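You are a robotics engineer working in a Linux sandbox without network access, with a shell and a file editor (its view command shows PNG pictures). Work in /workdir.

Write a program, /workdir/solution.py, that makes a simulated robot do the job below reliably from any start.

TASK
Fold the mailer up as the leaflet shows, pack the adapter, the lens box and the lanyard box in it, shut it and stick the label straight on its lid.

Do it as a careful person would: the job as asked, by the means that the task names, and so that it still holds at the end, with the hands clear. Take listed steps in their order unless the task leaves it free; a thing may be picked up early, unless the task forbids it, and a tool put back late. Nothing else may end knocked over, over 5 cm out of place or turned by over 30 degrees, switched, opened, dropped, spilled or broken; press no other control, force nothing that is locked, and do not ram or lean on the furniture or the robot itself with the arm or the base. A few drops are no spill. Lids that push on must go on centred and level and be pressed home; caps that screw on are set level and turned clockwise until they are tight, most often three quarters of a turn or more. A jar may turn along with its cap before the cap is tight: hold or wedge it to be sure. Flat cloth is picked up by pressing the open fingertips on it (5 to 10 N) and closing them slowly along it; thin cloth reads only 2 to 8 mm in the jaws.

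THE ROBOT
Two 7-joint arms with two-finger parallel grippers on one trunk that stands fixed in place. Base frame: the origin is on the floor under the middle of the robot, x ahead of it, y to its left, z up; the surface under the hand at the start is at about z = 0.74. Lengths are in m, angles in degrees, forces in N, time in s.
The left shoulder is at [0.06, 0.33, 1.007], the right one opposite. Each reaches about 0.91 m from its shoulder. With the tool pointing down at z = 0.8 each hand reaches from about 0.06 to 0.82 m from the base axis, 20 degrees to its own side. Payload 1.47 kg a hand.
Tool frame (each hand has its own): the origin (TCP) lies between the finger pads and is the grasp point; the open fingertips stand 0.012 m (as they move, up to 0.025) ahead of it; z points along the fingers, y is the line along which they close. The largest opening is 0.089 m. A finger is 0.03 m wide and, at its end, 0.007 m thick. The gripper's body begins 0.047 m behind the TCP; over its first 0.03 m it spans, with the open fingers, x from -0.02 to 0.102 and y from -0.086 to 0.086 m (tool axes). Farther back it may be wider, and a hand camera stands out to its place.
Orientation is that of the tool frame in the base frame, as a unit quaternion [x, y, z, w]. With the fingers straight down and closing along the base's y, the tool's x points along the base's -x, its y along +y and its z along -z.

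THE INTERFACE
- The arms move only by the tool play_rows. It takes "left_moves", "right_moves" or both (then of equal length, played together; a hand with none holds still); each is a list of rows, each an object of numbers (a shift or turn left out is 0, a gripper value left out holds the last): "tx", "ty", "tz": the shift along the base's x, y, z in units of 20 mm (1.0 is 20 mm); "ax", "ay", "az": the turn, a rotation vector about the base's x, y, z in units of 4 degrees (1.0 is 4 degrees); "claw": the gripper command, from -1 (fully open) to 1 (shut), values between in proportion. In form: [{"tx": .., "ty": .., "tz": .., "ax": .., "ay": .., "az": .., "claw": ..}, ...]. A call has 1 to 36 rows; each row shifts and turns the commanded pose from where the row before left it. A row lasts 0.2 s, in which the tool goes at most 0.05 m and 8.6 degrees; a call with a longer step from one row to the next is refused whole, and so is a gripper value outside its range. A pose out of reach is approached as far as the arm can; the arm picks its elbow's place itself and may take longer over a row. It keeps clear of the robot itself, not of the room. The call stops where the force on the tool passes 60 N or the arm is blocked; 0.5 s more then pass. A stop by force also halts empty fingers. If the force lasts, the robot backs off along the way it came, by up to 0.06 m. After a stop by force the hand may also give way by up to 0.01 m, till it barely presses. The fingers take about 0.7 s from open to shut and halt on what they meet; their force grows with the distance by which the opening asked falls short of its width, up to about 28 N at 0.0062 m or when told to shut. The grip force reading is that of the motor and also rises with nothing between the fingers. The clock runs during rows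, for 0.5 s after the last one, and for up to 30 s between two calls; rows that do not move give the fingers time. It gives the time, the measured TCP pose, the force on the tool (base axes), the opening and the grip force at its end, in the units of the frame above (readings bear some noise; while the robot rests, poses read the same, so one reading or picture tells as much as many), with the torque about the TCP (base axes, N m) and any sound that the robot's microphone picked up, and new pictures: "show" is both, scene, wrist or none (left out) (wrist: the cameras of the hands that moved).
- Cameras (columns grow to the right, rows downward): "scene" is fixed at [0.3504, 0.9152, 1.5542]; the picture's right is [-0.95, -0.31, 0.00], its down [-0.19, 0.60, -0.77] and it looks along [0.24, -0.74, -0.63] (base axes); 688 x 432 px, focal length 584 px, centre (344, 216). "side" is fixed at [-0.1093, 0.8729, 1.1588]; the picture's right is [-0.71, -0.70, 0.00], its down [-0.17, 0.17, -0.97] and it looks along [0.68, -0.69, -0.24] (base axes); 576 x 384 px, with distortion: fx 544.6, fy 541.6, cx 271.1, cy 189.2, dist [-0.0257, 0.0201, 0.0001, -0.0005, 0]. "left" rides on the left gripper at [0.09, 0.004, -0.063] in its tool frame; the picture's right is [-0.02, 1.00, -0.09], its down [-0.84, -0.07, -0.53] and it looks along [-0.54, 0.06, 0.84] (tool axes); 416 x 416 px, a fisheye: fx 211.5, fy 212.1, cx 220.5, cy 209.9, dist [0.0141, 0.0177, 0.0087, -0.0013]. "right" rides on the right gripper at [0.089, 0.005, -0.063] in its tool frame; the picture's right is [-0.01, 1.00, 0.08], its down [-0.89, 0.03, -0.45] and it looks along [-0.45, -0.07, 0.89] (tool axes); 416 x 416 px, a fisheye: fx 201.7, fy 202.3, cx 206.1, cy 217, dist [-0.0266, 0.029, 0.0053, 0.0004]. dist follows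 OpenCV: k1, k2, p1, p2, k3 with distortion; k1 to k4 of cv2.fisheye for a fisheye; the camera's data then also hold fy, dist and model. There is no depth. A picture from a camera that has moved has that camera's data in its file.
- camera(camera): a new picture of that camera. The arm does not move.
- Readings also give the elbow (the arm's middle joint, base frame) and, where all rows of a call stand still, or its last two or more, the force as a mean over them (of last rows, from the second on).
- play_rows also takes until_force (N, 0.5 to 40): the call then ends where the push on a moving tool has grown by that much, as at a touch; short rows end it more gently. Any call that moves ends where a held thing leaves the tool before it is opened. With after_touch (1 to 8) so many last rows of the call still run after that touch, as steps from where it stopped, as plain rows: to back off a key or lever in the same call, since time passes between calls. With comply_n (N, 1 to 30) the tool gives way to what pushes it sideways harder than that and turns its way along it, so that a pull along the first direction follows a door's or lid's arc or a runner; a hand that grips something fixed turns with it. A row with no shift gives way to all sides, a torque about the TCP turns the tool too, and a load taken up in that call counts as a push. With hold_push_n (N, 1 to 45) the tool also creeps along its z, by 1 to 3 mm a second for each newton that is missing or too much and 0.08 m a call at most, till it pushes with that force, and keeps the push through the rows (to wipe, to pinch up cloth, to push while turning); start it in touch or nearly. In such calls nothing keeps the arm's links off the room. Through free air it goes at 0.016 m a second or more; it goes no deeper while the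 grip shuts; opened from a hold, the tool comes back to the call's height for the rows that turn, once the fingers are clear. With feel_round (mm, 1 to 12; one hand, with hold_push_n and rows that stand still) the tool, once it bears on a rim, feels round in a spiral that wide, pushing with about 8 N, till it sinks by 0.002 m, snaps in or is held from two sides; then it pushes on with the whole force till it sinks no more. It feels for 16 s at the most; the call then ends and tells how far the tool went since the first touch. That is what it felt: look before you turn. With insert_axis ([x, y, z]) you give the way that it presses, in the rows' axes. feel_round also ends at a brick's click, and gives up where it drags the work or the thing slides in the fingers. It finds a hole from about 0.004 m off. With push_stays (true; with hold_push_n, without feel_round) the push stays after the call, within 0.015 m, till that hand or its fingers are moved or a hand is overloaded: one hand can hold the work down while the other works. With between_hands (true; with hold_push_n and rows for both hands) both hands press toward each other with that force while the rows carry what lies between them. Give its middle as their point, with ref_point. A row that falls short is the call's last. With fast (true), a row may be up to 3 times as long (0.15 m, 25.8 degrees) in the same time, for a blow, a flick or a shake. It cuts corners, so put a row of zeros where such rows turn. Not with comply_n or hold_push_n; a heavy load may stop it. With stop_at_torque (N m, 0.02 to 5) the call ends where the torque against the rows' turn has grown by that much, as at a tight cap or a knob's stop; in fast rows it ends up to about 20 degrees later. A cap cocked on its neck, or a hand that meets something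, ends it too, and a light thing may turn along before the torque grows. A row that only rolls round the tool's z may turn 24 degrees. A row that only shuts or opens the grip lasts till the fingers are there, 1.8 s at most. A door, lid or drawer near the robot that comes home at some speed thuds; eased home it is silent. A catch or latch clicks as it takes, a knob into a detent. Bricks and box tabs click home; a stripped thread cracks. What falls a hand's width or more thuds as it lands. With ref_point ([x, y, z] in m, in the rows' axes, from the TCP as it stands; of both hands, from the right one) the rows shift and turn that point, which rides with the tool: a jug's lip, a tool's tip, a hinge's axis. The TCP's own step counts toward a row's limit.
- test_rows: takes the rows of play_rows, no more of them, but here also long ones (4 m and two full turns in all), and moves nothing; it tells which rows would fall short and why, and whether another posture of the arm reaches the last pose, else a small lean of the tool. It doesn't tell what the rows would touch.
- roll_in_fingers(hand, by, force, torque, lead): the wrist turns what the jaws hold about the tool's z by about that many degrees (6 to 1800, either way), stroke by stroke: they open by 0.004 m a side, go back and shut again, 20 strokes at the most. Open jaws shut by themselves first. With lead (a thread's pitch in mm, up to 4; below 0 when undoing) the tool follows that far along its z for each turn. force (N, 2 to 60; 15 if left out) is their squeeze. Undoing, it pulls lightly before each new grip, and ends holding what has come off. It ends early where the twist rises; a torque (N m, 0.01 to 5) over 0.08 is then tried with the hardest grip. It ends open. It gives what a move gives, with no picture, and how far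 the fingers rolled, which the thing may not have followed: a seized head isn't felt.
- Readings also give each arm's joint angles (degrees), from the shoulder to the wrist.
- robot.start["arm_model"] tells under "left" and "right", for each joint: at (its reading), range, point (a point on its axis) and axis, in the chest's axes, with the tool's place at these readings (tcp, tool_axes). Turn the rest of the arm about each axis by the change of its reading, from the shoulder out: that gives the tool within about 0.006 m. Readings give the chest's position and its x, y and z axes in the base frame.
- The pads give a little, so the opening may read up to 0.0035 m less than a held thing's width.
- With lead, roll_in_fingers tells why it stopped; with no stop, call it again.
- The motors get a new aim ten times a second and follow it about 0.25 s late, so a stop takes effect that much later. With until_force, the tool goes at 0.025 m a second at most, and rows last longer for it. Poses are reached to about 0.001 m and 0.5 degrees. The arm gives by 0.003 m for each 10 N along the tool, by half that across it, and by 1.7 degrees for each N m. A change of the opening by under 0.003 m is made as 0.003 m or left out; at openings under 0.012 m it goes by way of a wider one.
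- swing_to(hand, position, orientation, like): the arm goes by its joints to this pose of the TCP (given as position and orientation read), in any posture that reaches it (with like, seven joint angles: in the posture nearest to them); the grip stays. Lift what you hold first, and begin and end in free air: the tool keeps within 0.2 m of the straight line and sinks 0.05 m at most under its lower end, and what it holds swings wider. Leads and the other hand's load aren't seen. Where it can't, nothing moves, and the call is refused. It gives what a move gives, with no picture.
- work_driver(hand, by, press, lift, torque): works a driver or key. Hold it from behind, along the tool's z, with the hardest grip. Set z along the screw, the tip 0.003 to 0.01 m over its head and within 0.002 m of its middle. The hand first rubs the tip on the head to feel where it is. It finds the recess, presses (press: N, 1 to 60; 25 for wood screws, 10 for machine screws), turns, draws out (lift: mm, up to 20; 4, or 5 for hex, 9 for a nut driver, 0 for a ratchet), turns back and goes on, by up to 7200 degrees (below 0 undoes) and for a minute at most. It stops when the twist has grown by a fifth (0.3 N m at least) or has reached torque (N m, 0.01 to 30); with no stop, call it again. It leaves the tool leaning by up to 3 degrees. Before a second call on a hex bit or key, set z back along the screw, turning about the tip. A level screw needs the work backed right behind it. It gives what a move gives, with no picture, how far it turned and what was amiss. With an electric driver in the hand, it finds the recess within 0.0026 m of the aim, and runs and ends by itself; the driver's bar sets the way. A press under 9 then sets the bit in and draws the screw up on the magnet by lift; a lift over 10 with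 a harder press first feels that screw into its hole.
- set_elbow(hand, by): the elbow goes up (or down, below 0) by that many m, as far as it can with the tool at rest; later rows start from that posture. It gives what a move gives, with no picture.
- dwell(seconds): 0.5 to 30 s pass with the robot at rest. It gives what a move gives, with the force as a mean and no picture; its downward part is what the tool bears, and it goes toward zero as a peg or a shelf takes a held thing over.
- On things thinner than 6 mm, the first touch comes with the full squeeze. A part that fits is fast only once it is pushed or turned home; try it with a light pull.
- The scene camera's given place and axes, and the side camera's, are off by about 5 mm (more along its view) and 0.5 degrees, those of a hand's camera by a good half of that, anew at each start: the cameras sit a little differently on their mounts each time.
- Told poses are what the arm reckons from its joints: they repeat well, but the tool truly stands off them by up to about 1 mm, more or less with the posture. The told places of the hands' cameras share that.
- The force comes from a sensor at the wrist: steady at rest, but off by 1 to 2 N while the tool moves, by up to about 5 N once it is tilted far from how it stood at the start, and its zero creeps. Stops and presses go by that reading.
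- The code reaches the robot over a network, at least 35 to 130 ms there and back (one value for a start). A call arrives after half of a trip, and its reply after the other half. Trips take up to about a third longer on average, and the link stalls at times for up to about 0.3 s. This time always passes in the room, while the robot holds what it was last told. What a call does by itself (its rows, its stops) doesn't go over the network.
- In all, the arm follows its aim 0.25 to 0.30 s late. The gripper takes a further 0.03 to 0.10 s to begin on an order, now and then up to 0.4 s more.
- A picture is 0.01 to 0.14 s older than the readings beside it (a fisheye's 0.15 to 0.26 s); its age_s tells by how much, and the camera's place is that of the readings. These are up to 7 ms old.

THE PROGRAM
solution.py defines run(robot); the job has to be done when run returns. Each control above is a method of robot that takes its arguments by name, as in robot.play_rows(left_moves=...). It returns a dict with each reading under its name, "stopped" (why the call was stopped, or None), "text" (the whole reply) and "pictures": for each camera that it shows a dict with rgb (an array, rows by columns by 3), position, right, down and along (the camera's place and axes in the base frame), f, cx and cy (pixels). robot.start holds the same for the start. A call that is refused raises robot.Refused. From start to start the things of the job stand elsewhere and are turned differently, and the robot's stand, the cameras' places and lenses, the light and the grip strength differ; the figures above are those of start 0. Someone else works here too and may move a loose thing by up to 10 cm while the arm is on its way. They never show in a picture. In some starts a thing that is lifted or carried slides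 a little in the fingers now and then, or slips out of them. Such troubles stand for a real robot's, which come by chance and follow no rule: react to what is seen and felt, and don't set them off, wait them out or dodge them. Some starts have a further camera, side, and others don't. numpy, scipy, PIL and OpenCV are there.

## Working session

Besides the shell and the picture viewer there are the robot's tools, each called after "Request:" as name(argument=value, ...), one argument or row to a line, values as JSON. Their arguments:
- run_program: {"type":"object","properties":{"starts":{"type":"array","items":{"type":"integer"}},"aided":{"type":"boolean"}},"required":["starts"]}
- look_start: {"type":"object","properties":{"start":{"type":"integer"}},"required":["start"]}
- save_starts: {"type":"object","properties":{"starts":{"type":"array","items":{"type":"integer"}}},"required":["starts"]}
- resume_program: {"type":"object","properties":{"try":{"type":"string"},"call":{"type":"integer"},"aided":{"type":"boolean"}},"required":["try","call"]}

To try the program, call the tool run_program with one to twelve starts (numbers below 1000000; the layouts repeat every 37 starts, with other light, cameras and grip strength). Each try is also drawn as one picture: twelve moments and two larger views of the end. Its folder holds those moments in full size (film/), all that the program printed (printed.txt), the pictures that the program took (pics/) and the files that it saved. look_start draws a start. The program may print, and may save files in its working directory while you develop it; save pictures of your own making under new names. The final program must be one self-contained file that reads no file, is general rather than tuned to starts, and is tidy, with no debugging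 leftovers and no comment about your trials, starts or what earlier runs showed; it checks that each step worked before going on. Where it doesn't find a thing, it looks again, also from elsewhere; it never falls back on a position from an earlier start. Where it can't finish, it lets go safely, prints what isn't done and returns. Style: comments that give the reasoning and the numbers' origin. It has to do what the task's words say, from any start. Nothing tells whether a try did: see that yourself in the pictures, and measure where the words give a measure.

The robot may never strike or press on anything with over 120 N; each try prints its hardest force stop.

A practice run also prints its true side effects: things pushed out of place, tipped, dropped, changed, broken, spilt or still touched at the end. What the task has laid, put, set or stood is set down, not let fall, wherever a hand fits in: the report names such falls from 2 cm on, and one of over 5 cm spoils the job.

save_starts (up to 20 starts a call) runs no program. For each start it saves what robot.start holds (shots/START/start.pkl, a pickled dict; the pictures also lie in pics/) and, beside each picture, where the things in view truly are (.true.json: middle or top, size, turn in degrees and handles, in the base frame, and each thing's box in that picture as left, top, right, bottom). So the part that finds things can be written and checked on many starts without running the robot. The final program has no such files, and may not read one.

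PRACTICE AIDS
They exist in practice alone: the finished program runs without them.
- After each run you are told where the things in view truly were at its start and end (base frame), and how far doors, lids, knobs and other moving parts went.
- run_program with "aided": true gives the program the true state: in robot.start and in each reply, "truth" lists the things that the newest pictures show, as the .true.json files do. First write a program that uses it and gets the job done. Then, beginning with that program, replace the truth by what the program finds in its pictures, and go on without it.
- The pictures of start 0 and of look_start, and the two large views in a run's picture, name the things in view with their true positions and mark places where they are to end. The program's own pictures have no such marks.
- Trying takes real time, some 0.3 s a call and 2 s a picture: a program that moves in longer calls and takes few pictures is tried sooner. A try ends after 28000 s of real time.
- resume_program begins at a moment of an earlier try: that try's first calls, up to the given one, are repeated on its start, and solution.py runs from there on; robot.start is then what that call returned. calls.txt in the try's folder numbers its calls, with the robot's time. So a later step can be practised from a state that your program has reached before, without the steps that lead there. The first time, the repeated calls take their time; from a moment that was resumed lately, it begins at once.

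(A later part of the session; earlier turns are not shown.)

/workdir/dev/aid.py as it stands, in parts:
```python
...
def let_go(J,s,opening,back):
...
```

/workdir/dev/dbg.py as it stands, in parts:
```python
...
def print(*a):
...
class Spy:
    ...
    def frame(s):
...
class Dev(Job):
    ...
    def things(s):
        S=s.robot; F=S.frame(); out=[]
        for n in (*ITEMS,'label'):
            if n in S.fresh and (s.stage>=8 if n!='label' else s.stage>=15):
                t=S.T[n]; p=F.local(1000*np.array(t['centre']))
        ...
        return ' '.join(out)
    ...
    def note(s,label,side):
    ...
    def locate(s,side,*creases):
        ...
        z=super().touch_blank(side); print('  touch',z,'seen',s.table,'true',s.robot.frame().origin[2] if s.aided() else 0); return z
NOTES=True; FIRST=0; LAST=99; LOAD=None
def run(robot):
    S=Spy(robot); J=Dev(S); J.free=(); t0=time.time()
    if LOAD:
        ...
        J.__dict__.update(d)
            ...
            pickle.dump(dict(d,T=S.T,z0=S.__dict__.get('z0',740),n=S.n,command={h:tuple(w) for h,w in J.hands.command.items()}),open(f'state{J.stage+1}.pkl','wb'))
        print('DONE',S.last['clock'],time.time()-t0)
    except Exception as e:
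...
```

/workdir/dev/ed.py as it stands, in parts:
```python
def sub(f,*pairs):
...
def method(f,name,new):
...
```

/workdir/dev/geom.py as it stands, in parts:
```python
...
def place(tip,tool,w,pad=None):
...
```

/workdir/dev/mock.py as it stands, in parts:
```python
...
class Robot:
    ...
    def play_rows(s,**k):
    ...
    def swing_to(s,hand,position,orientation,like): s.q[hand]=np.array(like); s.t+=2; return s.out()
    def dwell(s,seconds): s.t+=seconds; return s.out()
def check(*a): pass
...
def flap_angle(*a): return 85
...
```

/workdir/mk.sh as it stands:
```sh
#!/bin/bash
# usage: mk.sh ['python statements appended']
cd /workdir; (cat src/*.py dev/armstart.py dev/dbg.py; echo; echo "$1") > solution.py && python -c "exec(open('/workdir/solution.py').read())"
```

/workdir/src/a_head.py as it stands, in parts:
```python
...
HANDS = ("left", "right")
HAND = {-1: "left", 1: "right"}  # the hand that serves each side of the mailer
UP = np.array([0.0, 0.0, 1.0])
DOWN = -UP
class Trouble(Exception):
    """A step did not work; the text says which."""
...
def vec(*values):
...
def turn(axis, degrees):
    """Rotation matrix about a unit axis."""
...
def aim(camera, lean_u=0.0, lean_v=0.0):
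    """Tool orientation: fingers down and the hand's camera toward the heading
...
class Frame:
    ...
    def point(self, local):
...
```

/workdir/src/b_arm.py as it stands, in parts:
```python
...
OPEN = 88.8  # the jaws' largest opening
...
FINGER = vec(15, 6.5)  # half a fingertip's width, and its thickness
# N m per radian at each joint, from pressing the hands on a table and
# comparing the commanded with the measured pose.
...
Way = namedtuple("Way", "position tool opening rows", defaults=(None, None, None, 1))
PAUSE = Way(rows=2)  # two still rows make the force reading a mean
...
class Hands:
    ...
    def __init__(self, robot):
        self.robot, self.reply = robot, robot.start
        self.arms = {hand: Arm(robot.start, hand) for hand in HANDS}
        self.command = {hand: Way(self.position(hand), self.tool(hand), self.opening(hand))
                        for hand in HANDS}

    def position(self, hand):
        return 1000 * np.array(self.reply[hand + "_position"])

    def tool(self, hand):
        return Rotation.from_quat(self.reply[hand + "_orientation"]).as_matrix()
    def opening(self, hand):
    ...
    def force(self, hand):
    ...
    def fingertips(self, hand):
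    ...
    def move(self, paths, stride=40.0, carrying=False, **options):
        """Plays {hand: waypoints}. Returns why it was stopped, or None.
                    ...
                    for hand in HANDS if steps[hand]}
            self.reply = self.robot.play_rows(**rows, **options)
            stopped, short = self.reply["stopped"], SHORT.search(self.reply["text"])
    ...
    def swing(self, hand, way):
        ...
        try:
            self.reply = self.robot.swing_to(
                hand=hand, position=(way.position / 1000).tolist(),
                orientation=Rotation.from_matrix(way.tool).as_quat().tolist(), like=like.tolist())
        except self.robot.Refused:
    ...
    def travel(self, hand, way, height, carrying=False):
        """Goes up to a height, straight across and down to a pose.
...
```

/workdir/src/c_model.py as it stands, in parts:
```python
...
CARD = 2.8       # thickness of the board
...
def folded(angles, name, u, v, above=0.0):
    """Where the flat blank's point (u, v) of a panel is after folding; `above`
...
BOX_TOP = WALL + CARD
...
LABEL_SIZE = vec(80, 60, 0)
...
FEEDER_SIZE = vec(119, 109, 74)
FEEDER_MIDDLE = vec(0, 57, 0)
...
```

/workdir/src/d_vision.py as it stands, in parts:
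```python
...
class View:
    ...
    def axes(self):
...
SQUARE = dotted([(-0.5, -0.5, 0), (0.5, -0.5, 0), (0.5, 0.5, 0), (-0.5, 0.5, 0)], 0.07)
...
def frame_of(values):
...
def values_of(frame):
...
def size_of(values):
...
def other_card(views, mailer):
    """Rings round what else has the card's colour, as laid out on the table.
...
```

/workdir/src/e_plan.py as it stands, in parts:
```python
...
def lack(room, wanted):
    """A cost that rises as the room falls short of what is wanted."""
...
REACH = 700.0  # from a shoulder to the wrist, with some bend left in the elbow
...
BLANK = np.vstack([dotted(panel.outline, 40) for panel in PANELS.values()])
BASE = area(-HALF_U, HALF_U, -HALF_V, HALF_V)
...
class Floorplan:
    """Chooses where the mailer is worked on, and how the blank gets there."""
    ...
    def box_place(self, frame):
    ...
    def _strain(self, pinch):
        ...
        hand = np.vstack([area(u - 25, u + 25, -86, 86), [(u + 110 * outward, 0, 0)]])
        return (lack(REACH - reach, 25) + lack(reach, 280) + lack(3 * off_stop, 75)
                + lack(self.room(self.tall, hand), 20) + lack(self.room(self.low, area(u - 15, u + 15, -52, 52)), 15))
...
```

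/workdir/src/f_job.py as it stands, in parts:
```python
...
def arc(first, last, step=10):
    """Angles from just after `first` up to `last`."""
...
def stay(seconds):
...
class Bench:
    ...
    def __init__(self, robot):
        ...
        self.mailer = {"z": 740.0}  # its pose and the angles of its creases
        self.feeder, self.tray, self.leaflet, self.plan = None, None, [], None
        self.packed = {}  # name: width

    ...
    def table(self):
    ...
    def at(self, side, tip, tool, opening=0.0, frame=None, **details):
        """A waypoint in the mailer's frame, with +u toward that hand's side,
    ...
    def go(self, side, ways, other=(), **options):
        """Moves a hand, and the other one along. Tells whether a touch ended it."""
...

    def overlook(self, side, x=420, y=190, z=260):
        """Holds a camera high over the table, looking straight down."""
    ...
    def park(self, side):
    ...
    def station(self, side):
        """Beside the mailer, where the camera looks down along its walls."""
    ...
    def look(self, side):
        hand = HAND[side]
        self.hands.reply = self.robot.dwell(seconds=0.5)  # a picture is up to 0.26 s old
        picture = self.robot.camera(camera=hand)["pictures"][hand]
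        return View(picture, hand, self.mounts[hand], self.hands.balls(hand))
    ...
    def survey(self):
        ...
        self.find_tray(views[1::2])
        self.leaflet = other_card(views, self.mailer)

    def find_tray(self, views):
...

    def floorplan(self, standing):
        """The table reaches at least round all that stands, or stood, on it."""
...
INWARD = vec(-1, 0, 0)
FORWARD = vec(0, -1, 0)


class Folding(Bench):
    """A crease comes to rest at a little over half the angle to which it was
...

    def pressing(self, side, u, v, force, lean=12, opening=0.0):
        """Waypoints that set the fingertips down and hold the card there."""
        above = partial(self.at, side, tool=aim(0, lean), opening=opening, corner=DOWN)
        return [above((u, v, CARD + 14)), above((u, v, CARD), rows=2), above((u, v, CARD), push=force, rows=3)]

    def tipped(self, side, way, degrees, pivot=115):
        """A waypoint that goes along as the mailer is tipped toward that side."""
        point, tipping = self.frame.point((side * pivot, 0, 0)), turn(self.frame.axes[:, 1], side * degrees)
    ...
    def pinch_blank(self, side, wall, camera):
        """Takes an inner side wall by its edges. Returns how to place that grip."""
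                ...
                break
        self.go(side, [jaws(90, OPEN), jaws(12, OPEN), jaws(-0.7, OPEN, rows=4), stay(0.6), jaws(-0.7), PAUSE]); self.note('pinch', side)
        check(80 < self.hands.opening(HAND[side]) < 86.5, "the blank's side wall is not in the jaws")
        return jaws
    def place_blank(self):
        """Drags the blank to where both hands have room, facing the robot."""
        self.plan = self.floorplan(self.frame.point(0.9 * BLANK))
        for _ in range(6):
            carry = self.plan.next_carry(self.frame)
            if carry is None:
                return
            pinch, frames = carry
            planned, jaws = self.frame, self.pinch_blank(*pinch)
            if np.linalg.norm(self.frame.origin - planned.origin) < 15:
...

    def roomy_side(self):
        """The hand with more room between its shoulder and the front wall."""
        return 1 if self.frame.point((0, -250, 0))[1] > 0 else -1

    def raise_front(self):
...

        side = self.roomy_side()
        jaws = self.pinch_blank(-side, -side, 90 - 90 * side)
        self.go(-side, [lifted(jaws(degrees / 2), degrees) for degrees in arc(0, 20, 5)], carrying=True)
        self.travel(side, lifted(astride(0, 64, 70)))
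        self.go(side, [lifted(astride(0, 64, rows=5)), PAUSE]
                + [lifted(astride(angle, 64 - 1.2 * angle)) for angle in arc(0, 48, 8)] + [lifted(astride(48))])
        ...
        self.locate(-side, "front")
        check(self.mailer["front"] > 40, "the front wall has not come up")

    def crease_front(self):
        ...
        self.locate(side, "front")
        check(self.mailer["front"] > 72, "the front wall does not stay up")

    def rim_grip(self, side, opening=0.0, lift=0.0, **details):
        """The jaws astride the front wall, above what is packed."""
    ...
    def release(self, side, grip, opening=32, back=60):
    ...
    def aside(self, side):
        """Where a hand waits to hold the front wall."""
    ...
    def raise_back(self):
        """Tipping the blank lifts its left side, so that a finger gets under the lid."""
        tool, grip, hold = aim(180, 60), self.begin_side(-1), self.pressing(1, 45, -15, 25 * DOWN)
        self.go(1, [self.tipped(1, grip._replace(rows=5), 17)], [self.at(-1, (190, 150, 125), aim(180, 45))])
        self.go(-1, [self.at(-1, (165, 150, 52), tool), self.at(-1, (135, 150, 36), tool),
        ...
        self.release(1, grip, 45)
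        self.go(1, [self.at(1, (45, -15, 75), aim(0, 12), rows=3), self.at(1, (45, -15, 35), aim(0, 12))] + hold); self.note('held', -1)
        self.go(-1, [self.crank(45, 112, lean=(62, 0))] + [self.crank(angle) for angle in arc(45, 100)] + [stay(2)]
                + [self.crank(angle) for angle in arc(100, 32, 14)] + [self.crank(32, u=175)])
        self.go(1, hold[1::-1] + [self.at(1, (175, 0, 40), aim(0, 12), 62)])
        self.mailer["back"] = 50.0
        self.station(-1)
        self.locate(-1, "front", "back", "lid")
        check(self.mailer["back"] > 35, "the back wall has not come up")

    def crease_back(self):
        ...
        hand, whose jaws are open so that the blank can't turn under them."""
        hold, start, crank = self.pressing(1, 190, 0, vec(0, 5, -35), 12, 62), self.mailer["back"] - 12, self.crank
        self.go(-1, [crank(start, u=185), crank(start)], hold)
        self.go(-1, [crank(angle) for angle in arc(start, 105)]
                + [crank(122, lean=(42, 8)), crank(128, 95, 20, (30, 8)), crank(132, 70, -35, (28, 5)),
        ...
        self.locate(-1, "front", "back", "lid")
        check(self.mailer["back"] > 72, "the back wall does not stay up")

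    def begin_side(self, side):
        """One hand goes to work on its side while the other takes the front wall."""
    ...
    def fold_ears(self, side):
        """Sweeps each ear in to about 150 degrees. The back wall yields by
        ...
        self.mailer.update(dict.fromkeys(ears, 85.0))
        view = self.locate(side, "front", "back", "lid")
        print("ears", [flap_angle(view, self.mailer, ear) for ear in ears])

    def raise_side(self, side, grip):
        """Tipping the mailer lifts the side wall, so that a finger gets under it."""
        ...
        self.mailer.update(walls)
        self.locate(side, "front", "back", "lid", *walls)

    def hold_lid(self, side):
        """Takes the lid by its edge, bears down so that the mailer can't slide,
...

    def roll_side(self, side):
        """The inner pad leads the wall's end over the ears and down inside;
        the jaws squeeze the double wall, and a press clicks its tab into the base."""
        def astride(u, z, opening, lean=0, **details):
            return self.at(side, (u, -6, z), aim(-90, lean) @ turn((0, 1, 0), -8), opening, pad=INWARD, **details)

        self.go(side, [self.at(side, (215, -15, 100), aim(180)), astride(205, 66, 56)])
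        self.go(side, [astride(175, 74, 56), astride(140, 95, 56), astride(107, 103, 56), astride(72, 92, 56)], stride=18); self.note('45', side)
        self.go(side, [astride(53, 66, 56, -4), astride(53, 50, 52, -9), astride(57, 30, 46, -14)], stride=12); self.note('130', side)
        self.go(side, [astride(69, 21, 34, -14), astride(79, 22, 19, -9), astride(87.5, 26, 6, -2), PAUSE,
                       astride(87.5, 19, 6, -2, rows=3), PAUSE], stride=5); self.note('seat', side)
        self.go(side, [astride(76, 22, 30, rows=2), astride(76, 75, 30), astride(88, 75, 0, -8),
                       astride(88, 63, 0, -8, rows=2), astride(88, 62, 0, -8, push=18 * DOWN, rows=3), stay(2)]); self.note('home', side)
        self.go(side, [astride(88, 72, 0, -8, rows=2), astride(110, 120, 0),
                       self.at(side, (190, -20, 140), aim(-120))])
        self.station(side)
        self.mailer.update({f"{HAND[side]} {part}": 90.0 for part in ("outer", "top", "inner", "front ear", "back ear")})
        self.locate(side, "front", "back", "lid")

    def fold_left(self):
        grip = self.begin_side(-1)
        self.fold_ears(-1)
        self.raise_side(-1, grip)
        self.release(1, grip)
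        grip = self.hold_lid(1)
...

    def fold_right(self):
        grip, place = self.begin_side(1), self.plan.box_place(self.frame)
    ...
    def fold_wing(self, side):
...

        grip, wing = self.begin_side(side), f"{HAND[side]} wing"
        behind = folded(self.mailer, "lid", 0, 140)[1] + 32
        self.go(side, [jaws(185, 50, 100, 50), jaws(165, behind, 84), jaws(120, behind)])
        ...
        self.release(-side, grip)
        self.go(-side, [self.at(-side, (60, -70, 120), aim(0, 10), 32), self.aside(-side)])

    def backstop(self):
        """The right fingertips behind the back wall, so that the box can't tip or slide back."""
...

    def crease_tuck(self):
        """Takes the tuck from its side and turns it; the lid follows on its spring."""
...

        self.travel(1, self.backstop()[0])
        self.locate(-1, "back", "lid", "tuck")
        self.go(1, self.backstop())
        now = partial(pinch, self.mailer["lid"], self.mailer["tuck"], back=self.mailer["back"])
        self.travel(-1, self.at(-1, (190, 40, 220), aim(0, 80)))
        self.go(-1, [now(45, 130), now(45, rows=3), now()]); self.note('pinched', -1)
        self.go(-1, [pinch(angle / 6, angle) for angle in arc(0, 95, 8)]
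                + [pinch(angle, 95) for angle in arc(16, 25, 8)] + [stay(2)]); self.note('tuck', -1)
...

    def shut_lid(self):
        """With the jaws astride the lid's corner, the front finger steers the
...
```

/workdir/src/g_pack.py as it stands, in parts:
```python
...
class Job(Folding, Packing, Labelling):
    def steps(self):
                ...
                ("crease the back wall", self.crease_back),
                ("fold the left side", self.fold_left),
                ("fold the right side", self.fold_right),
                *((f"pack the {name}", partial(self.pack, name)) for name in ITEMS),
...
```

```bash
cd /workdir/dev && cat p1.py poses.py mock.py
```

```text
from off import *
import util
def layout(s):
    T=truth(s)
    for k in (37,74): 
        for n,t in truth(s+k).items(): T.setdefault(n,t)
    z=1000*T['mailer']['foot_top_z'][0]; M=frame_of(tv(T['mailer'],z)); c=util.load(f'/workdir/shots/{s}/pics/000_scene.png')
    tr=T['picking tray']; tray=frame_of(tv(tr,z)).point(SQUARE*1000*np.array(tr['size'])); G=frame_of(tv(T['label'],z))
    feeder=G.point(SQUARE*FEEDER_SIZE+FEEDER_MIDDLE); label=G.point(SQUARE*LABEL_SIZE)
    X,Y=np.meshgrid(np.arange(1100,250,-3),np.arange(650,-650,-3),indexing='ij'); P=np.stack([X,Y,X*0+z],-1)
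    im=np.ascontiguousarray(c.sample(P/1000))
    return T,M,tray,feeder,label,im
def px(P): return np.int32(np.stack([(650-P[:,1])/3,(1100-P[:,0])/3],-1))
if __name__=='__main__':
  ims=[]
  for s in map(int,sys.argv[1:]):
    try: T,M,tray,feeder,label,im=layout(s); t0=time.time()
    except KeyError as e: print(s,e); continue
    g=np.median(im[150:200,150:280].reshape(-1,3)[np.ptp(im[150:200,150:280].reshape(-1,3),axis=1)<50],axis=0)
    h=cv2.cvtColor(np.float32(im/g),cv2.COLOR_RGB2HSV); m=np.uint8((abs(h[...,0]-43)<23)&(h[...,1]>0.4)&(h[...,2]>.3)); b=np.zeros_like(m)
    for p in PANELS.values(): cv2.fillPoly(b,[px(M.point(p.outline))],1)
    m[cv2.dilate(b,square(11))>0]=0; m[160:]=0; q=np.argwhere(cv2.medianBlur(m,3)); q=np.stack([1100-3*q[:,0],650-3*q[:,1]],-1)
    leaf=[np.vstack([q+35*vec(cos(a),sin(a)) for a in range(0,360,45)])] if len(q) else []
    if leaf: cv2.polylines(im,[cv2.convexHull(px(leaf[0]))],True,(0,255,0))
    P=Floorplan(tray,[feeder,label]+leaf,np.vstack([tray,feeder,M.point(BLANK*0.9)]),{-1:vec(60,330),1:vec(60,-330)})
    F=M; legs=[]
    try:
      while (c:=P.next_carry(F)) and len(legs)<5:
        rm=P.room(P.low,BLANK); legs.append((tuple(c[0]),len(c[1]),int(min(rm.flat[np.argmin(P.distance(f))] for f in c[1])),round(float(max(P._strain(c[0]).flat[[np.argmin(P.distance(f)) for f in c[1]]])),1))); F=c[1][-1]
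    except Trouble as e: legs.append(e)
    B=P.box_place(F); a=np.argmin(P.distance(F)); b=np.argmin(P.distance(B))
    rooms=lambda W,n:[int(P.room(d,w).flat[n]) for d,w in((P.low,W[0]),(P.tall,W[1]),(P.table,BASE))]
    print(s,legs,'A',F.origin[:2],F.yaw,rooms(FLAT_WORK,a),'B',B.origin[:2],B.yaw,rooms(BOX_WORK,b),f'{time.time()-t0:.0f}s')
    for p in PANELS.values(): cv2.polylines(im,[px(F.point(p.outline))],True,(255,0,0))
    cv2.polylines(im,[px(B.point(BASE))],True,(0,0,255)); cv2.polylines(im,[px(feeder)],True,(0,255,0)); cv2.putText(im,str(s),(5,20),0,0.7,(255,0,0),2); ims.append(im)
  mont(ims,'/workdir/tmp/a.png',4)
"work poses of all layouts -> tmp/poses.pkl"
from p1 import *
out={}
for s in range(37):
    try: T,M,tray,feeder,label,im=layout(s)
    except KeyError as e: print(s,e); continue
    g=np.median(im[150:200,150:280].reshape(-1,3)[np.ptp(im[150:200,150:280].reshape(-1,3),axis=1)<50],axis=0)
    h=cv2.cvtColor(np.float32(im/g),cv2.COLOR_RGB2HSV); m=np.uint8((abs(h[...,0]-43)<23)&(h[...,1]>0.4)&(h[...,2]>.3)); b=np.zeros_like(m)
    for p in PANELS.values(): cv2.fillPoly(b,[px(M.point(p.outline))],1)
    m[cv2.dilate(b,square(11))>0]=0; m[160:]=0; q=np.argwhere(cv2.medianBlur(m,3)); q=np.stack([1100-3*q[:,0],650-3*q[:,1]],-1)
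    leaf=[np.vstack([q+35*vec(cos(a),sin(a)) for a in range(0,360,45)])] if len(q) else []
    P=Floorplan(tray,[feeder,label]+leaf,np.vstack([tray,feeder,M.point(BLANK*0.9)]),{-1:vec(60,330),1:vec(60,-330)})
    a=np.argmin(P.work_cost(FLAT_WORK)+0.01*P.work_cost(BOX_WORK)); F=P.frame(a,M.origin[2]); B=P.box_place(F); b=np.argmin(P.distance(B))
    rooms=lambda W,n:[int(P.room(d,w).flat[n]) for d,w in((P.low,W[0]),(P.tall,W[1]),(P.table,BASE))]
    out[s]=(values_of(F),values_of(B),T); print(s,F.origin[:2],F.yaw,rooms(FLAT_WORK,a),B.origin[:2],B.yaw,rooms(BOX_WORK,b))
pickle.dump(out,open('/workdir/tmp/poses.pkl','wb'))
"reach check: mock.py first last [layouts]"
exec(open("/workdir/dev/off.py").read())
import builtins
START=pickle.load(open('/workdir/shots/0/start.pkl','rb')); POSES=pickle.load(open('/workdir/tmp/poses.pkl','rb'))
POSES[24]=(dict(x=525,y=-150,z=746,yaw=-90),dict(x=525,y=-105,z=746,yaw=-90),truth(24))
REAL={h:Arm(ARM_START,h) for h in HANDS}
for a in REAL.values(): a.limits[:,6]=-173,173; a.limits[0,3]=30
class Robot:
    class Refused(Exception): pass
    def __init__(s):
        s.start=START; s.r=dict(START,stopped=None,text=''); s.t=0; s.log={}; s.trace=[]
        s.p={h:1000*np.array(START[h+'_position']) for h in HANDS}; s.R={h:Rotation.from_quat(START[h+'_orientation']).as_matrix() for h in HANDS}; s.q={h:np.array(START[h+'_joint angles']) for h in HANDS}; s.w=dict.fromkeys(HANDS,OPEN)
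    def out(s):
        for h in HANDS: s.r.update({h+'_position':s.p[h]/1000,h+'_orientation':Rotation.from_matrix(s.R[h]).as_quat(),h+'_joint angles':s.q[h],h+'_gripper_width':s.w[h]/1000})
        return dict(s.r)
    def play_rows(s,**k):
        f=sys._getframe(); w=[]
        while f:
            if f.f_code.co_filename.endswith(('f_job.py','g_pack.py')) and f.f_code.co_name not in('go','travel'): w.append(f'{f.f_code.co_name}:{f.f_lineno}')
            f=f.f_back
        n=max(len(k.get(h+'_moves',[])) for h in HANDS); s.t+=0.2*n+0.6
        for i in range(n):
          for h in HANDS:
            if h+'_moves' not in k: continue
            r=k[h+'_moves'][i]; d=vec(r['tx'],r['ty'],r['tz'],r['ax'],r['ay'],r['az'])
            if 'claw' in r: s.w[h]=(1-r['claw'])/2*OPEN
            if np.abs(d).max()<1e-6: continue
            s.p[h]=s.p[h]+20*d[:3]; s.R[h]=from_rotvec(4*d[3:])@s.R[h]; q,m=REAL[h].solve(s.p[h],s.R[h],s.q[h]); s.q[h]=q
            for key,val,lim in(('miss',m,1),('J3',abs(q[2]),65),('J4',q[3],168)):
                if val>lim: K=f'{w[0]} {h[0].upper()}{key}'; s.log[K]=max(s.log.get(K,0),int(val))
          s.trace.append((w[0],dict(s.p),dict(s.R),dict(s.w)))
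        return s.out()
    def swing_to(s,hand,position,orientation,like): s.q[hand]=np.array(like); s.t+=2; return s.out()
    def dwell(s,seconds): s.t+=seconds; return s.out()
def check(*a): pass
def print(*a): pass
def flap_angle(*a): return 85
class Mock(Job):
    def note(s,*a): pass
    def look(s,side): return None
    def locate(s,*a,**k): return None
def job(s):
    F,B,T=POSES[s]; R=Robot(); J=Mock(R); J.mailer={**dict.fromkeys(PANELS,0.0),**F}; J.T=T
    class P: box_place=lambda f:frame_of(B)
    J.plan=P; J.feeder=tv(T['label'],F['z']); J.park(1); J.park(-1); return J,R
if __name__=='__main__':
    a,b=map(int,sys.argv[1:3])
    for s in map(int,sys.argv[3:]) if sys.argv[3:] else POSES:
        J,R=job(s)
        if a>7: J.mailer.update(POSES[s][1],front=89,back=89)
        for n,f in J.steps()[a:b+1]: f()
        builtins.print(s,[int(POSES[s][a>7][k]) for k in('x','y','yaw')],int(R.t),'; '.join(f'{k} {v}' for k,v in R.log.items()))
```

```bash
cd /workdir/dev && python - <<'E'
exec(open('ed.py').read())
sub('e','lack(REACH - reach, 25) + lack(reach, 280)','lack(2 * (REACH - reach), 36) + lack(reach, 280)')
E
(python p1.py $(seq 0 18) > /tmp/o1.txt &  python p1.py $(seq 19 36) > /tmp/o2.txt; wait); cat /tmp/o1.txt /tmp/o2.txt | sed 's/ A .*//'
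```

```text
0 [((1, 1, 180), 5, 6, 0.0)]
1 'picking tray'
2 'picking tray'
3 [((1, 1, 180), 6, 45, 0.0)]
4 [((1, 1, 180), 8, 4, 0.0)]
5 'picking tray'
6 [((-1, -1, 180), 5, 20, 0.0)]
7 [((1, 1, 180), 37, -6, 0.2)]
8 'picking tray'
9 'picking tray'
10 'picking tray'
11 [((-1, -1, 180), 10, 9, 1.4)]
12 [((1, 1, 180), 10, -4, 0.0)]
13 [((1, 1, 180), 12, 9, 0.0)]
14 [((1, 1, 180), 34, 15, 0.0)]
15 [((-1, -1, 0), 15, -21, 0.0)]
16 [((1, 1, 180), 12, 21, 0.0)]
17 [((1, 1, 180), 7, -36, 0.0)]
18 [((1, 1, 180), 7, 12, 0.0)]
19 [((1, 1, 180), 14, 20, 0.0)]
20 [((1, 1, 180), 5, 30, 0.0)]
21 [((1, 1, 180), 6, 22, 0.0)]
22 'picking tray'
23 [((1, 1, 180), 5, -15, 0.0)]
24 'picking tray'
25 [((1, 1, 180), 5, 3, 0.0)]
26 [((1, 1, 180), 6, 12, 0.0)]
27 [((1, 1, 180), 7, -27, 0.2)]
28 [((1, 1, 180), 4, -22, 0.0)]
29 [((1, 1, 180), 6, -12, 0.0)]
30 'picking tray'
31 [((-1, -1, 180), 7, 20, 0.1)]
32 'picking tray'
33 'picking tray'
34 [((1, 1, 180), 8, -21, 0.0)]
35 'picking tray'
36 [((1, 1, 180), 3, 15, 0.0)]
```

```bash
cd /workdir/dev && python - <<'E'
exec(open('ed.py').read())
sub('b','''                        for hand in HANDS}

    def position(self''','''                        for hand in HANDS}
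        self.clicks = 0

    def call(self, control, **arguments):
        self.reply = control(**arguments)
        self.clicks += "click" in self.reply["text"]

    def position(self''',
'self.reply = self.robot.play_rows(**rows, **options)','self.call(self.robot.play_rows, **rows, **options)',
'''            self.reply = self.robot.swing_to(
                hand=hand, position=(way.position / 1000).tolist(),
                orientation=''','''            self.call(self.robot.swing_to, hand=hand, position=(way.position / 1000).tolist(),
                      orientation=''')
sub('f','self.hands.reply = self.robot.dwell(seconds=0.5)  # a','self.hands.call(self.robot.dwell, seconds=0.5)  # a',
'        self.hands.reply = self.robot.dwell(seconds=0.5)\n','        self.hands.call(self.robot.dwell, seconds=0.5)\n',
'''        self.feeder, self.tray, self.leaflet, self.plan = None, None, [], None
''','''        self.feeder = self.tray = self.plan = None
        self.place = None  # the frame in which the mailer is meant to lie
''',
'''        self.leaflet = other_card(views, self.mailer)
''','''        self.plan = self.floorplan(other_card(views, self.mailer))
''',
'''    def overlook(self''','''    def let_go(self):
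        """Takes the load off each hand, opens it and draws it back out of the work."""
        for hand in HANDS:
            position, tool = self.hands.position(hand), self.hands.tool(hand)
            back = position - 100 * tool[:, 2] * (position[2] < self.table + 220)
            for way in (Way(position, tool, rows=2), Way(opening=min(self.hands.opening(hand) + 16, OPEN), rows=2),
                        Way(back, rows=6), Way(back + UP * max(0, self.table + 150 - back[2]))):
                self.hands.move({hand: [way]})

    def overlook(self''')
method('f','floorplan','''
    def floorplan(self, leaflet):
        """The table reaches at least round all that stands on it."""
        tray = frame_of(self.tray).point(SQUARE * size_of(self.tray))
        feeder = frame_of(self.feeder).point(SQUARE * FEEDER_SIZE + FEEDER_MIDDLE)
        label = frame_of(self.feeder).point(SQUARE * LABEL_SIZE)
        return Floorplan(tray, [feeder, label, *leaflet], np.vstack([tray, feeder, self.frame.point(0.9 * BLANK)]),
                         {side: self.hands.arms[hand].shoulder for side, hand in HAND.items()})
''')
method('f','pressing','''
    def pressing(self, side, u, v, force, lean=12, opening=0.0):
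        """Waypoints that set the fingertips down softly and hold the card there."""
        above = partial(self.at, side, tool=aim(0, lean), opening=opening, corner=DOWN)
        return [above((u, v, CARD + 14)), above((u, v, CARD + 3), rows=2), above((u, v, CARD - 2), rows=3),
                above((u, v, CARD), push=force, rows=4)]
''')
sub('f','''        self.go(side, [jaws(90, OPEN), jaws(12, OPEN), jaws(-0.7, OPEN, rows=4), stay(0.6), jaws(-0.7), PAUSE]); self.note('pinch', side)
''','''        idle = self.hands.force(HAND[side])[2]
        self.go(side, [jaws(90, OPEN), jaws(12, OPEN)])
        for z in (-1.5, -3, -4.5):  # the thin edges are safe only between tips that bear on the table
            self.go(side, [jaws(z, OPEN, rows=4), stay(0.6), jaws(z), PAUSE]); self.note('pinch', side)
            if self.hands.force(HAND[side])[2] > idle + 2.5:
                break
''',
'''        self.plan = self.floorplan(self.frame.point(0.9 * BLANK))
        for _ in range(6):''','''        for _ in range(6):''',
'''            if carry is None:
                return
''','''            if carry is None:
                self.place = self.frame
                return
''',
'''    def roomy_side(self):''','''    def strayed(self, allowed=20):
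        """Whether a corner of the base is that far from where it is meant to be."""
        return np.linalg.norm(self.frame.point(BASE) - self.place.point(BASE), axis=1).max() > allowed

    def face(self, side, *creases, allowed=20):
        """One hand looks at its side of the mailer while the other stands by.
        A mailer that has strayed is brought back by its front wall, or as a blank."""
        for _ in range(3):
            self.travel(-side, self.aside(-side))
            self.station(side)
            view = self.locate(side, "front", "back", "lid", *creases)
            if not self.strayed(allowed):
                return view
            if self.mailer["front"] < UPRIGHT:
                self.park(-1)
                self.park(1)
                self.place_blank()
            else:
                self.shift_box(-side)
            allowed = max(allowed, 20)
        raise Trouble("the mailer does not stay in its place")

    def shift_box(self, side):
        grip = self.hold(side)
        self.mailer.update(values_of(self.place))
        self.go(side, [grip._replace(position=grip.position + 2 * UP), self.rim_grip(side, lift=2, rows=8)],
                [Way(), self.at(-side, (200, 0, 125), aim(180, 30), rows=8)], carrying=True)
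        self.release(side, self.rim_grip(side))

    def roomy_side(self):''',
'''return 1 if self.frame.point((0, -250, 0))[1] > 0''','''return 1 if self.place.point((0, -250, 0))[1] > 0''',
'''        side = self.roomy_side()
        jaws = self.pinch_blank(''','''        side = self.roomy_side()
        self.face(side)
        if self.mailer["front"] > RAISED:
            return
        jaws = self.pinch_blank(''',
'check(self.mailer["front"] > 40,','check(self.mailer["front"] > RAISED,',
'check(self.mailer["front"] > 72,','check(self.mailer["front"] > UPRIGHT,',
'check(self.mailer["back"] > 35,','check(self.mailer["back"] > RAISED,',
'check(self.mailer["back"] > 72,','check(self.mailer["back"] > UPRIGHT,',
'''        side = self.roomy_side()
        hold, ready =''','''        side = self.roomy_side()
        self.face(side)
        hold, ready =''',
'''FORWARD = vec(0, -1, 0)
''','''FORWARD = vec(0, -1, 0)
RAISED = 38  # a wall at this angle has room for a fingertip behind it
UPRIGHT = 74  # from here on, the ears of a wall fit within the side walls
''',
'''        hold, start, crank = self.pressing(1, 190, 0, vec(0, 5, -35), 12, 62), self.mailer["back"] - 12, self.crank
        self.go(-1, [crank(start, u=185), crank(start)], hold)
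''','''        self.face(-1)
        hold, start, crank = self.pressing(1, 190, 0, vec(0, 5, -35), 12, 62), self.mailer["back"] - 12, self.crank
        self.go(-1, [crank(start, u=185), crank(start)], [self.at(1, (190, 0, 90), aim(0, 12), 62)] + hold)
''',
'''        self.go(1, hold[1::-1] + [self.at(1, (175, 0, 40), aim(0, 12), 62)])
''','''        self.go(1, hold[1::-1] + [self.at(1, (150, -5, 50), aim(0, 12)), self.aside(1)])
''',
'''        tool, grip, hold = aim(180, 60), self.begin_side(-1), self.pressing(1, 45, -15, 25 * DOWN)
''','''        self.face(-1)
        if self.mailer["back"] > RAISED:
            return
        tool, grip, hold = aim(180, 60), self.hold(1), self.pressing(1, 45, -10, 25 * DOWN)
''',
'''self.at(1, (45, -15, 75), aim(0, 12), rows=3), self.at(1, (45, -15, 35), aim(0, 12))]''','''self.at(1, (45, -10, 75), aim(0, 12), rows=3), self.at(1, (45, -10, 35), aim(0, 12))]''')
method('f','begin_side','')
sub('f','''        view = self.locate(side, "front", "back", "lid")
        print("ears", [flap_angle(view, self.mailer, ear) for ear in ears])
''','''        view = self.locate(side, "front", "back", "lid")
        print("ears", [flap_angle(view, self.mailer, ear) for ear in ears])
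        check(min(flap_angle(view, self.mailer, ear) for ear in ears) > 68, "an ear does not stay in")
''','''        self.locate(side, "front", "back", "lid", *walls)
''','''        self.locate(side, "front", "back", "lid", *walls)
        check(self.mailer[HAND[side] + " outer"] > 20, "the side wall has not come up")
''')
method('f','roll_side','''
    def roll_side(self, side):
        """The inner pad leads the wall's end over the ears and down inside;
        the jaws squeeze the double wall, and a press clicks its tab into the base."""
        def astride(u, z, opening, lean=0, **details):
            return self.at(side, (u, -6, z), aim(-90, lean) @ turn((0, 1, 0), -8), opening, pad=INWARD, **details)

        clicks = self.hands.clicks
        self.go(side, [self.at(side, (215, -15, 100), aim(180)), astride(205, 66, 56)])
        self.go(side, [astride(175, 74, 56), astride(140, 95, 56), astride(107, 103, 56), astride(72, 92, 56)], stride=18); self.note('45', side)
        for _ in range(3):
            self.go(side, [astride(53, 66, 56, -4), astride(53, 50, 52, -9), astride(57, 30, 46, -14)], stride=12); self.note('130', side)
            self.go(side, [astride(69, 21, 34, -14), astride(79, 22, 19, -9), astride(87.5, 26, 6, -2), PAUSE,
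                           astride(87.5, 19, 6, -2, rows=3), PAUSE], stride=5); self.note('seat', side)
            self.go(side, [astride(76, 22, 30, rows=2), astride(76, 75, 30), astride(88, 75, 0, -8),
                           astride(88, 63, 0, -8, rows=2), astride(88, 62, 0, -8, push=18 * DOWN, rows=4), stay(2),
                           astride(88, 75, 0, -8, rows=3)]); self.note('home', side)
            if self.hands.clicks > clicks:
                break
        self.go(side, [astride(110, 120, 0), self.at(side, (190, -20, 140), aim(-120))])
        self.station(side)
        self.mailer.update({f"{HAND[side]} {part}": 90.0 for part in ("outer", "top", "inner", "front ear", "back ear")})
        check(self.hands.clicks > clicks, "the side wall's tab has not clicked home")
''')
method('f','fold_left','''
    def fold_side(self, side):
        """Until the first side holds it, the back wall is held upright by the lid."""
        first, outer = side < 0, HAND[side] + " outer"
        if not first:
            self.place = self.plan.box_place(self.place)
        self.face(side, outer, allowed=20 if first else 10)
        grip = self.hold(-side)
        if self.mailer[outer] < 20:
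            self.fold_ears(side)
            self.raise_side(side, grip)
        if first:
            self.release(-side, grip)
            grip = self.hold_lid(-side)
            self.locate(side, "front", "back", "lid", outer)
        self.roll_side(side)
        if first:
            self.release(-side, grip, 50, 100)
            self.go(-side, [self.at(-side, (220, -20, 150), aim(0, 30))])
        else:
            self.release(-side, grip)
        self.go(-side, [self.aside(-side)])
''')
method('f','fold_right','')
sub('f','''        grip, wing = self.begin_side(side), f"{HAND[side]} wing"
''','''        self.face(side)
        grip, wing = self.hold(-side), f"{HAND[side]} wing"
''','''        self.go(-side, [self.at(-side, (60, -70, 120), aim(0, 10), 32), self.aside(-side)])
''','''        self.go(-side, [self.at(-side, (60, -70, 120), aim(0, 10), 32), self.aside(-side)])
        check(flap_angle(view, self.mailer, wing) > 85, "the wing does not stay in")
''','''        self.travel(1, self.backstop()[0])
        self.locate(-1, "back", "lid", "tuck")
        self.go(1, self.backstop())
        now =''','''        self.face(-1, "tuck")
        self.set_backstop()
        now =''',
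'for angle in arc(0, 95, 8)]','for angle in arc(self.mailer["tuck"], 95, 8)]',
'''        self.station(-1)
        self.locate(-1, "back", "lid", "tuck")
''','''        self.go(1, self.backstop()[::-1])
        self.station(-1)
        self.locate(-1, "back", "lid", "tuck")
        check(self.mailer["tuck"] > 35, "the tuck does not stay bent")
''','''    def crease_tuck(self):''','''    def set_backstop(self):
        self.travel(1, self.backstop()[0])
        self.station(-1)
        self.locate(-1, "back", "lid", "tuck")
        self.go(1, self.backstop())

    def crease_tuck(self):''')
method('f','shut_lid','''
    def tuck_in(self):
        """With the jaws astride the lid's corner, the front finger steers the
        tuck behind the front wall; then the back one presses the lid down."""
        def astride(lid, tuck, down, lean, opening, clear=0.0, **details):
            angles = {"back": 90, "lid": max(lid, self.mailer["lid"]), "tuck": max(tuck, self.mailer["tuck"])}
            spot = folded(angles, "tuck", 0, 194.5 + down, -CARD / 2 - clear)
            return self.at(-1, spot, aim(180, 0, lean), opening, pad=FORWARD, **details)

        def on_lid(lid, opening, lean, **details):
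            spot = folded({"back": 90, "lid": lid}, "lid", 0, 156.5, -CARD / 2)
            return self.at(-1, spot, aim(180, 0, lean), opening, pad=-FORWARD, **details)

        self.set_backstop()
        self.go(-1, [self.at(-1, (110, -20, 175), aim(180, 15), 60), astride(26, 52, 39, 0, 60, 18),
                     astride(33, 58, 40, 0, 56, rows=3), PAUSE]); self.note('on', -1)
        self.go(-1, [astride(39, 72, 39, 0, 54), astride(42, 87, 38, 0, 54), astride(44, 103, 37, -2, 50),
                     astride(46, 120, 36, -11, 41), PAUSE], stride=6); self.note('114', -1)
        self.go(-1, [astride(54, 120, 36, -19, 41), astride(62, 118, 35, -24, 41), PAUSE], stride=6); self.note('in', -1)
        self.go(-1, [on_lid(68, 41, -17), on_lid(74, 42, -10), on_lid(80, 46, -4), on_lid(93, 46, 0), PAUSE], stride=4); self.note('down', -1)
        self.go(-1, [on_lid(80, 46, 0, rows=2), self.at(-1, (0, -28, 110), aim(180), 46)],
                [stay(1)] + self.backstop()[::-1])
        self.mailer.update(back=91.0, lid=85.0, tuck=92.0)

    def look_at_lid(self):
        """From behind, the lid's front edge stands out against the table."""
        self.travel(-1, self.at(-1, (0, 0, 115), aim(90)), 115)
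        self.locate(-1, "lid")

    def shut_lid(self):
        """The tuck is some 25 mm deep in the mailer, and stays, with the lid at 70 degrees."""
        if self.mailer["lid"] < 68:
            self.tuck_in()
        self.look_at_lid()
        check(self.mailer["lid"] > 68, "the tuck has not stayed in")
        above = partial(self.at, -1, tool=aim(90))
        self.go(-1, [above((0, -24, 92)), above((0, -24, BOX_TOP - 3), rows=8),
                     above((0, -24, BOX_TOP - 3), push=12 * DOWN, rows=3), stay(1.4)]); self.note('home', -1)
        pressed = self.hands.fingertips("left")[2] - self.table
        self.go(-1, [above((0, -24, 70), rows=3), above((0, -24, 115))])
        self.mailer.update(lid=88.0, tuck=90.0)
        self.look_at_lid()
        check(pressed < BOX_TOP + 2 and self.mailer["lid"] > 85, "the lid is not down")
        self.mailer["lid"] = 91.0
''')
sub('g','''self.fold_left),''','''partial(self.fold_side, -1)),''','self.fold_right),','partial(self.fold_side, 1)),')
sub('/workdir/dev/dbg.py','''            step()
''','''            for attempt in range(3):
                try: step(); break
                except (Trouble,robot.Refused) as e:
                    print('TROUBLE',repr(e)[:200]); J.note('fail',-1); J.note('fail',1); J.let_go()
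                    if attempt==2: raise
''','''        print('DONE',''','''        if EXTRA: EXTRA(J)
        print('DONE',''','LOAD=None\n','''LOAD=None; EXTRA=None
def hang(J):
    J.park(-1)
    t=lambda s,u,z,**k:J.at(s,(u,32,z),aim(180,50),corner=INWARD,**k)
    for s in(-1,1): J.travel(s,t(s,140,110))
    J.locate(-1)
    P=lambda s:[t(s,115,45),t(s,96,40,rows=3),t(s,94,40,push=9*INWARD,rows=3),t(s,94,100,push=9*INWARD,rows=8),t(s,94,100,push=9*INWARD)._replace(tool=turn(J.frame.axes[:,0],40)@t(s,94,100).tool),stay(3)]
    J.go(1,P(1),P(-1)); J.note('hang',-1); J.note('hang',1)
''','''            if n in S.fresh and (s.stage>=8 if n!='label' else s.stage>=15):''','''            if n in S.fresh and (8<=s.stage<=10 if n!='label' else s.stage>=15):''')
E
cd .. && ./mk.sh && cd dev && sed -i 's/J.plan=P;/J.plan=P; J.place=J.frame;/; s/if a>7: J.mailer.update(POSES\[s\]\[1\],front=89,back=89)/if a>7: J.mailer.update(POSES[s][1],front=89,back=89); J.place=J.frame/' mock.py && python mock.py 2 7 0 7 11 24 && python mock.py 11 14 0 7 11 24
```

```text
0 [555, -15, -90] 339 
7 [450, -30, -97] 373 raise_front:323 RJ3 67; crease_front:346 RJ3 69; fold_ears:431 LJ3 71; fold_ears:432 LJ3 66; fold_ears:431 RJ3 85; fold_ears:432 RJ3 73; fold_ears:434 RJ3 110; station:88 RJ3 119
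11 [555, 135, -90] 363 
24 [525, -150, -90] 341 station:88 LJ3 67; roll_side:490 RJ3 68
0 [555, 0, -90] 146 
7 [465, 30, -105] 152 
11 [555, 165, -97] 146 
24 [525, -105, -90] 146 
```

```bash
cd /workdir; ./mk.sh 'EXTRA=hang'
```

```text
(no output)
```

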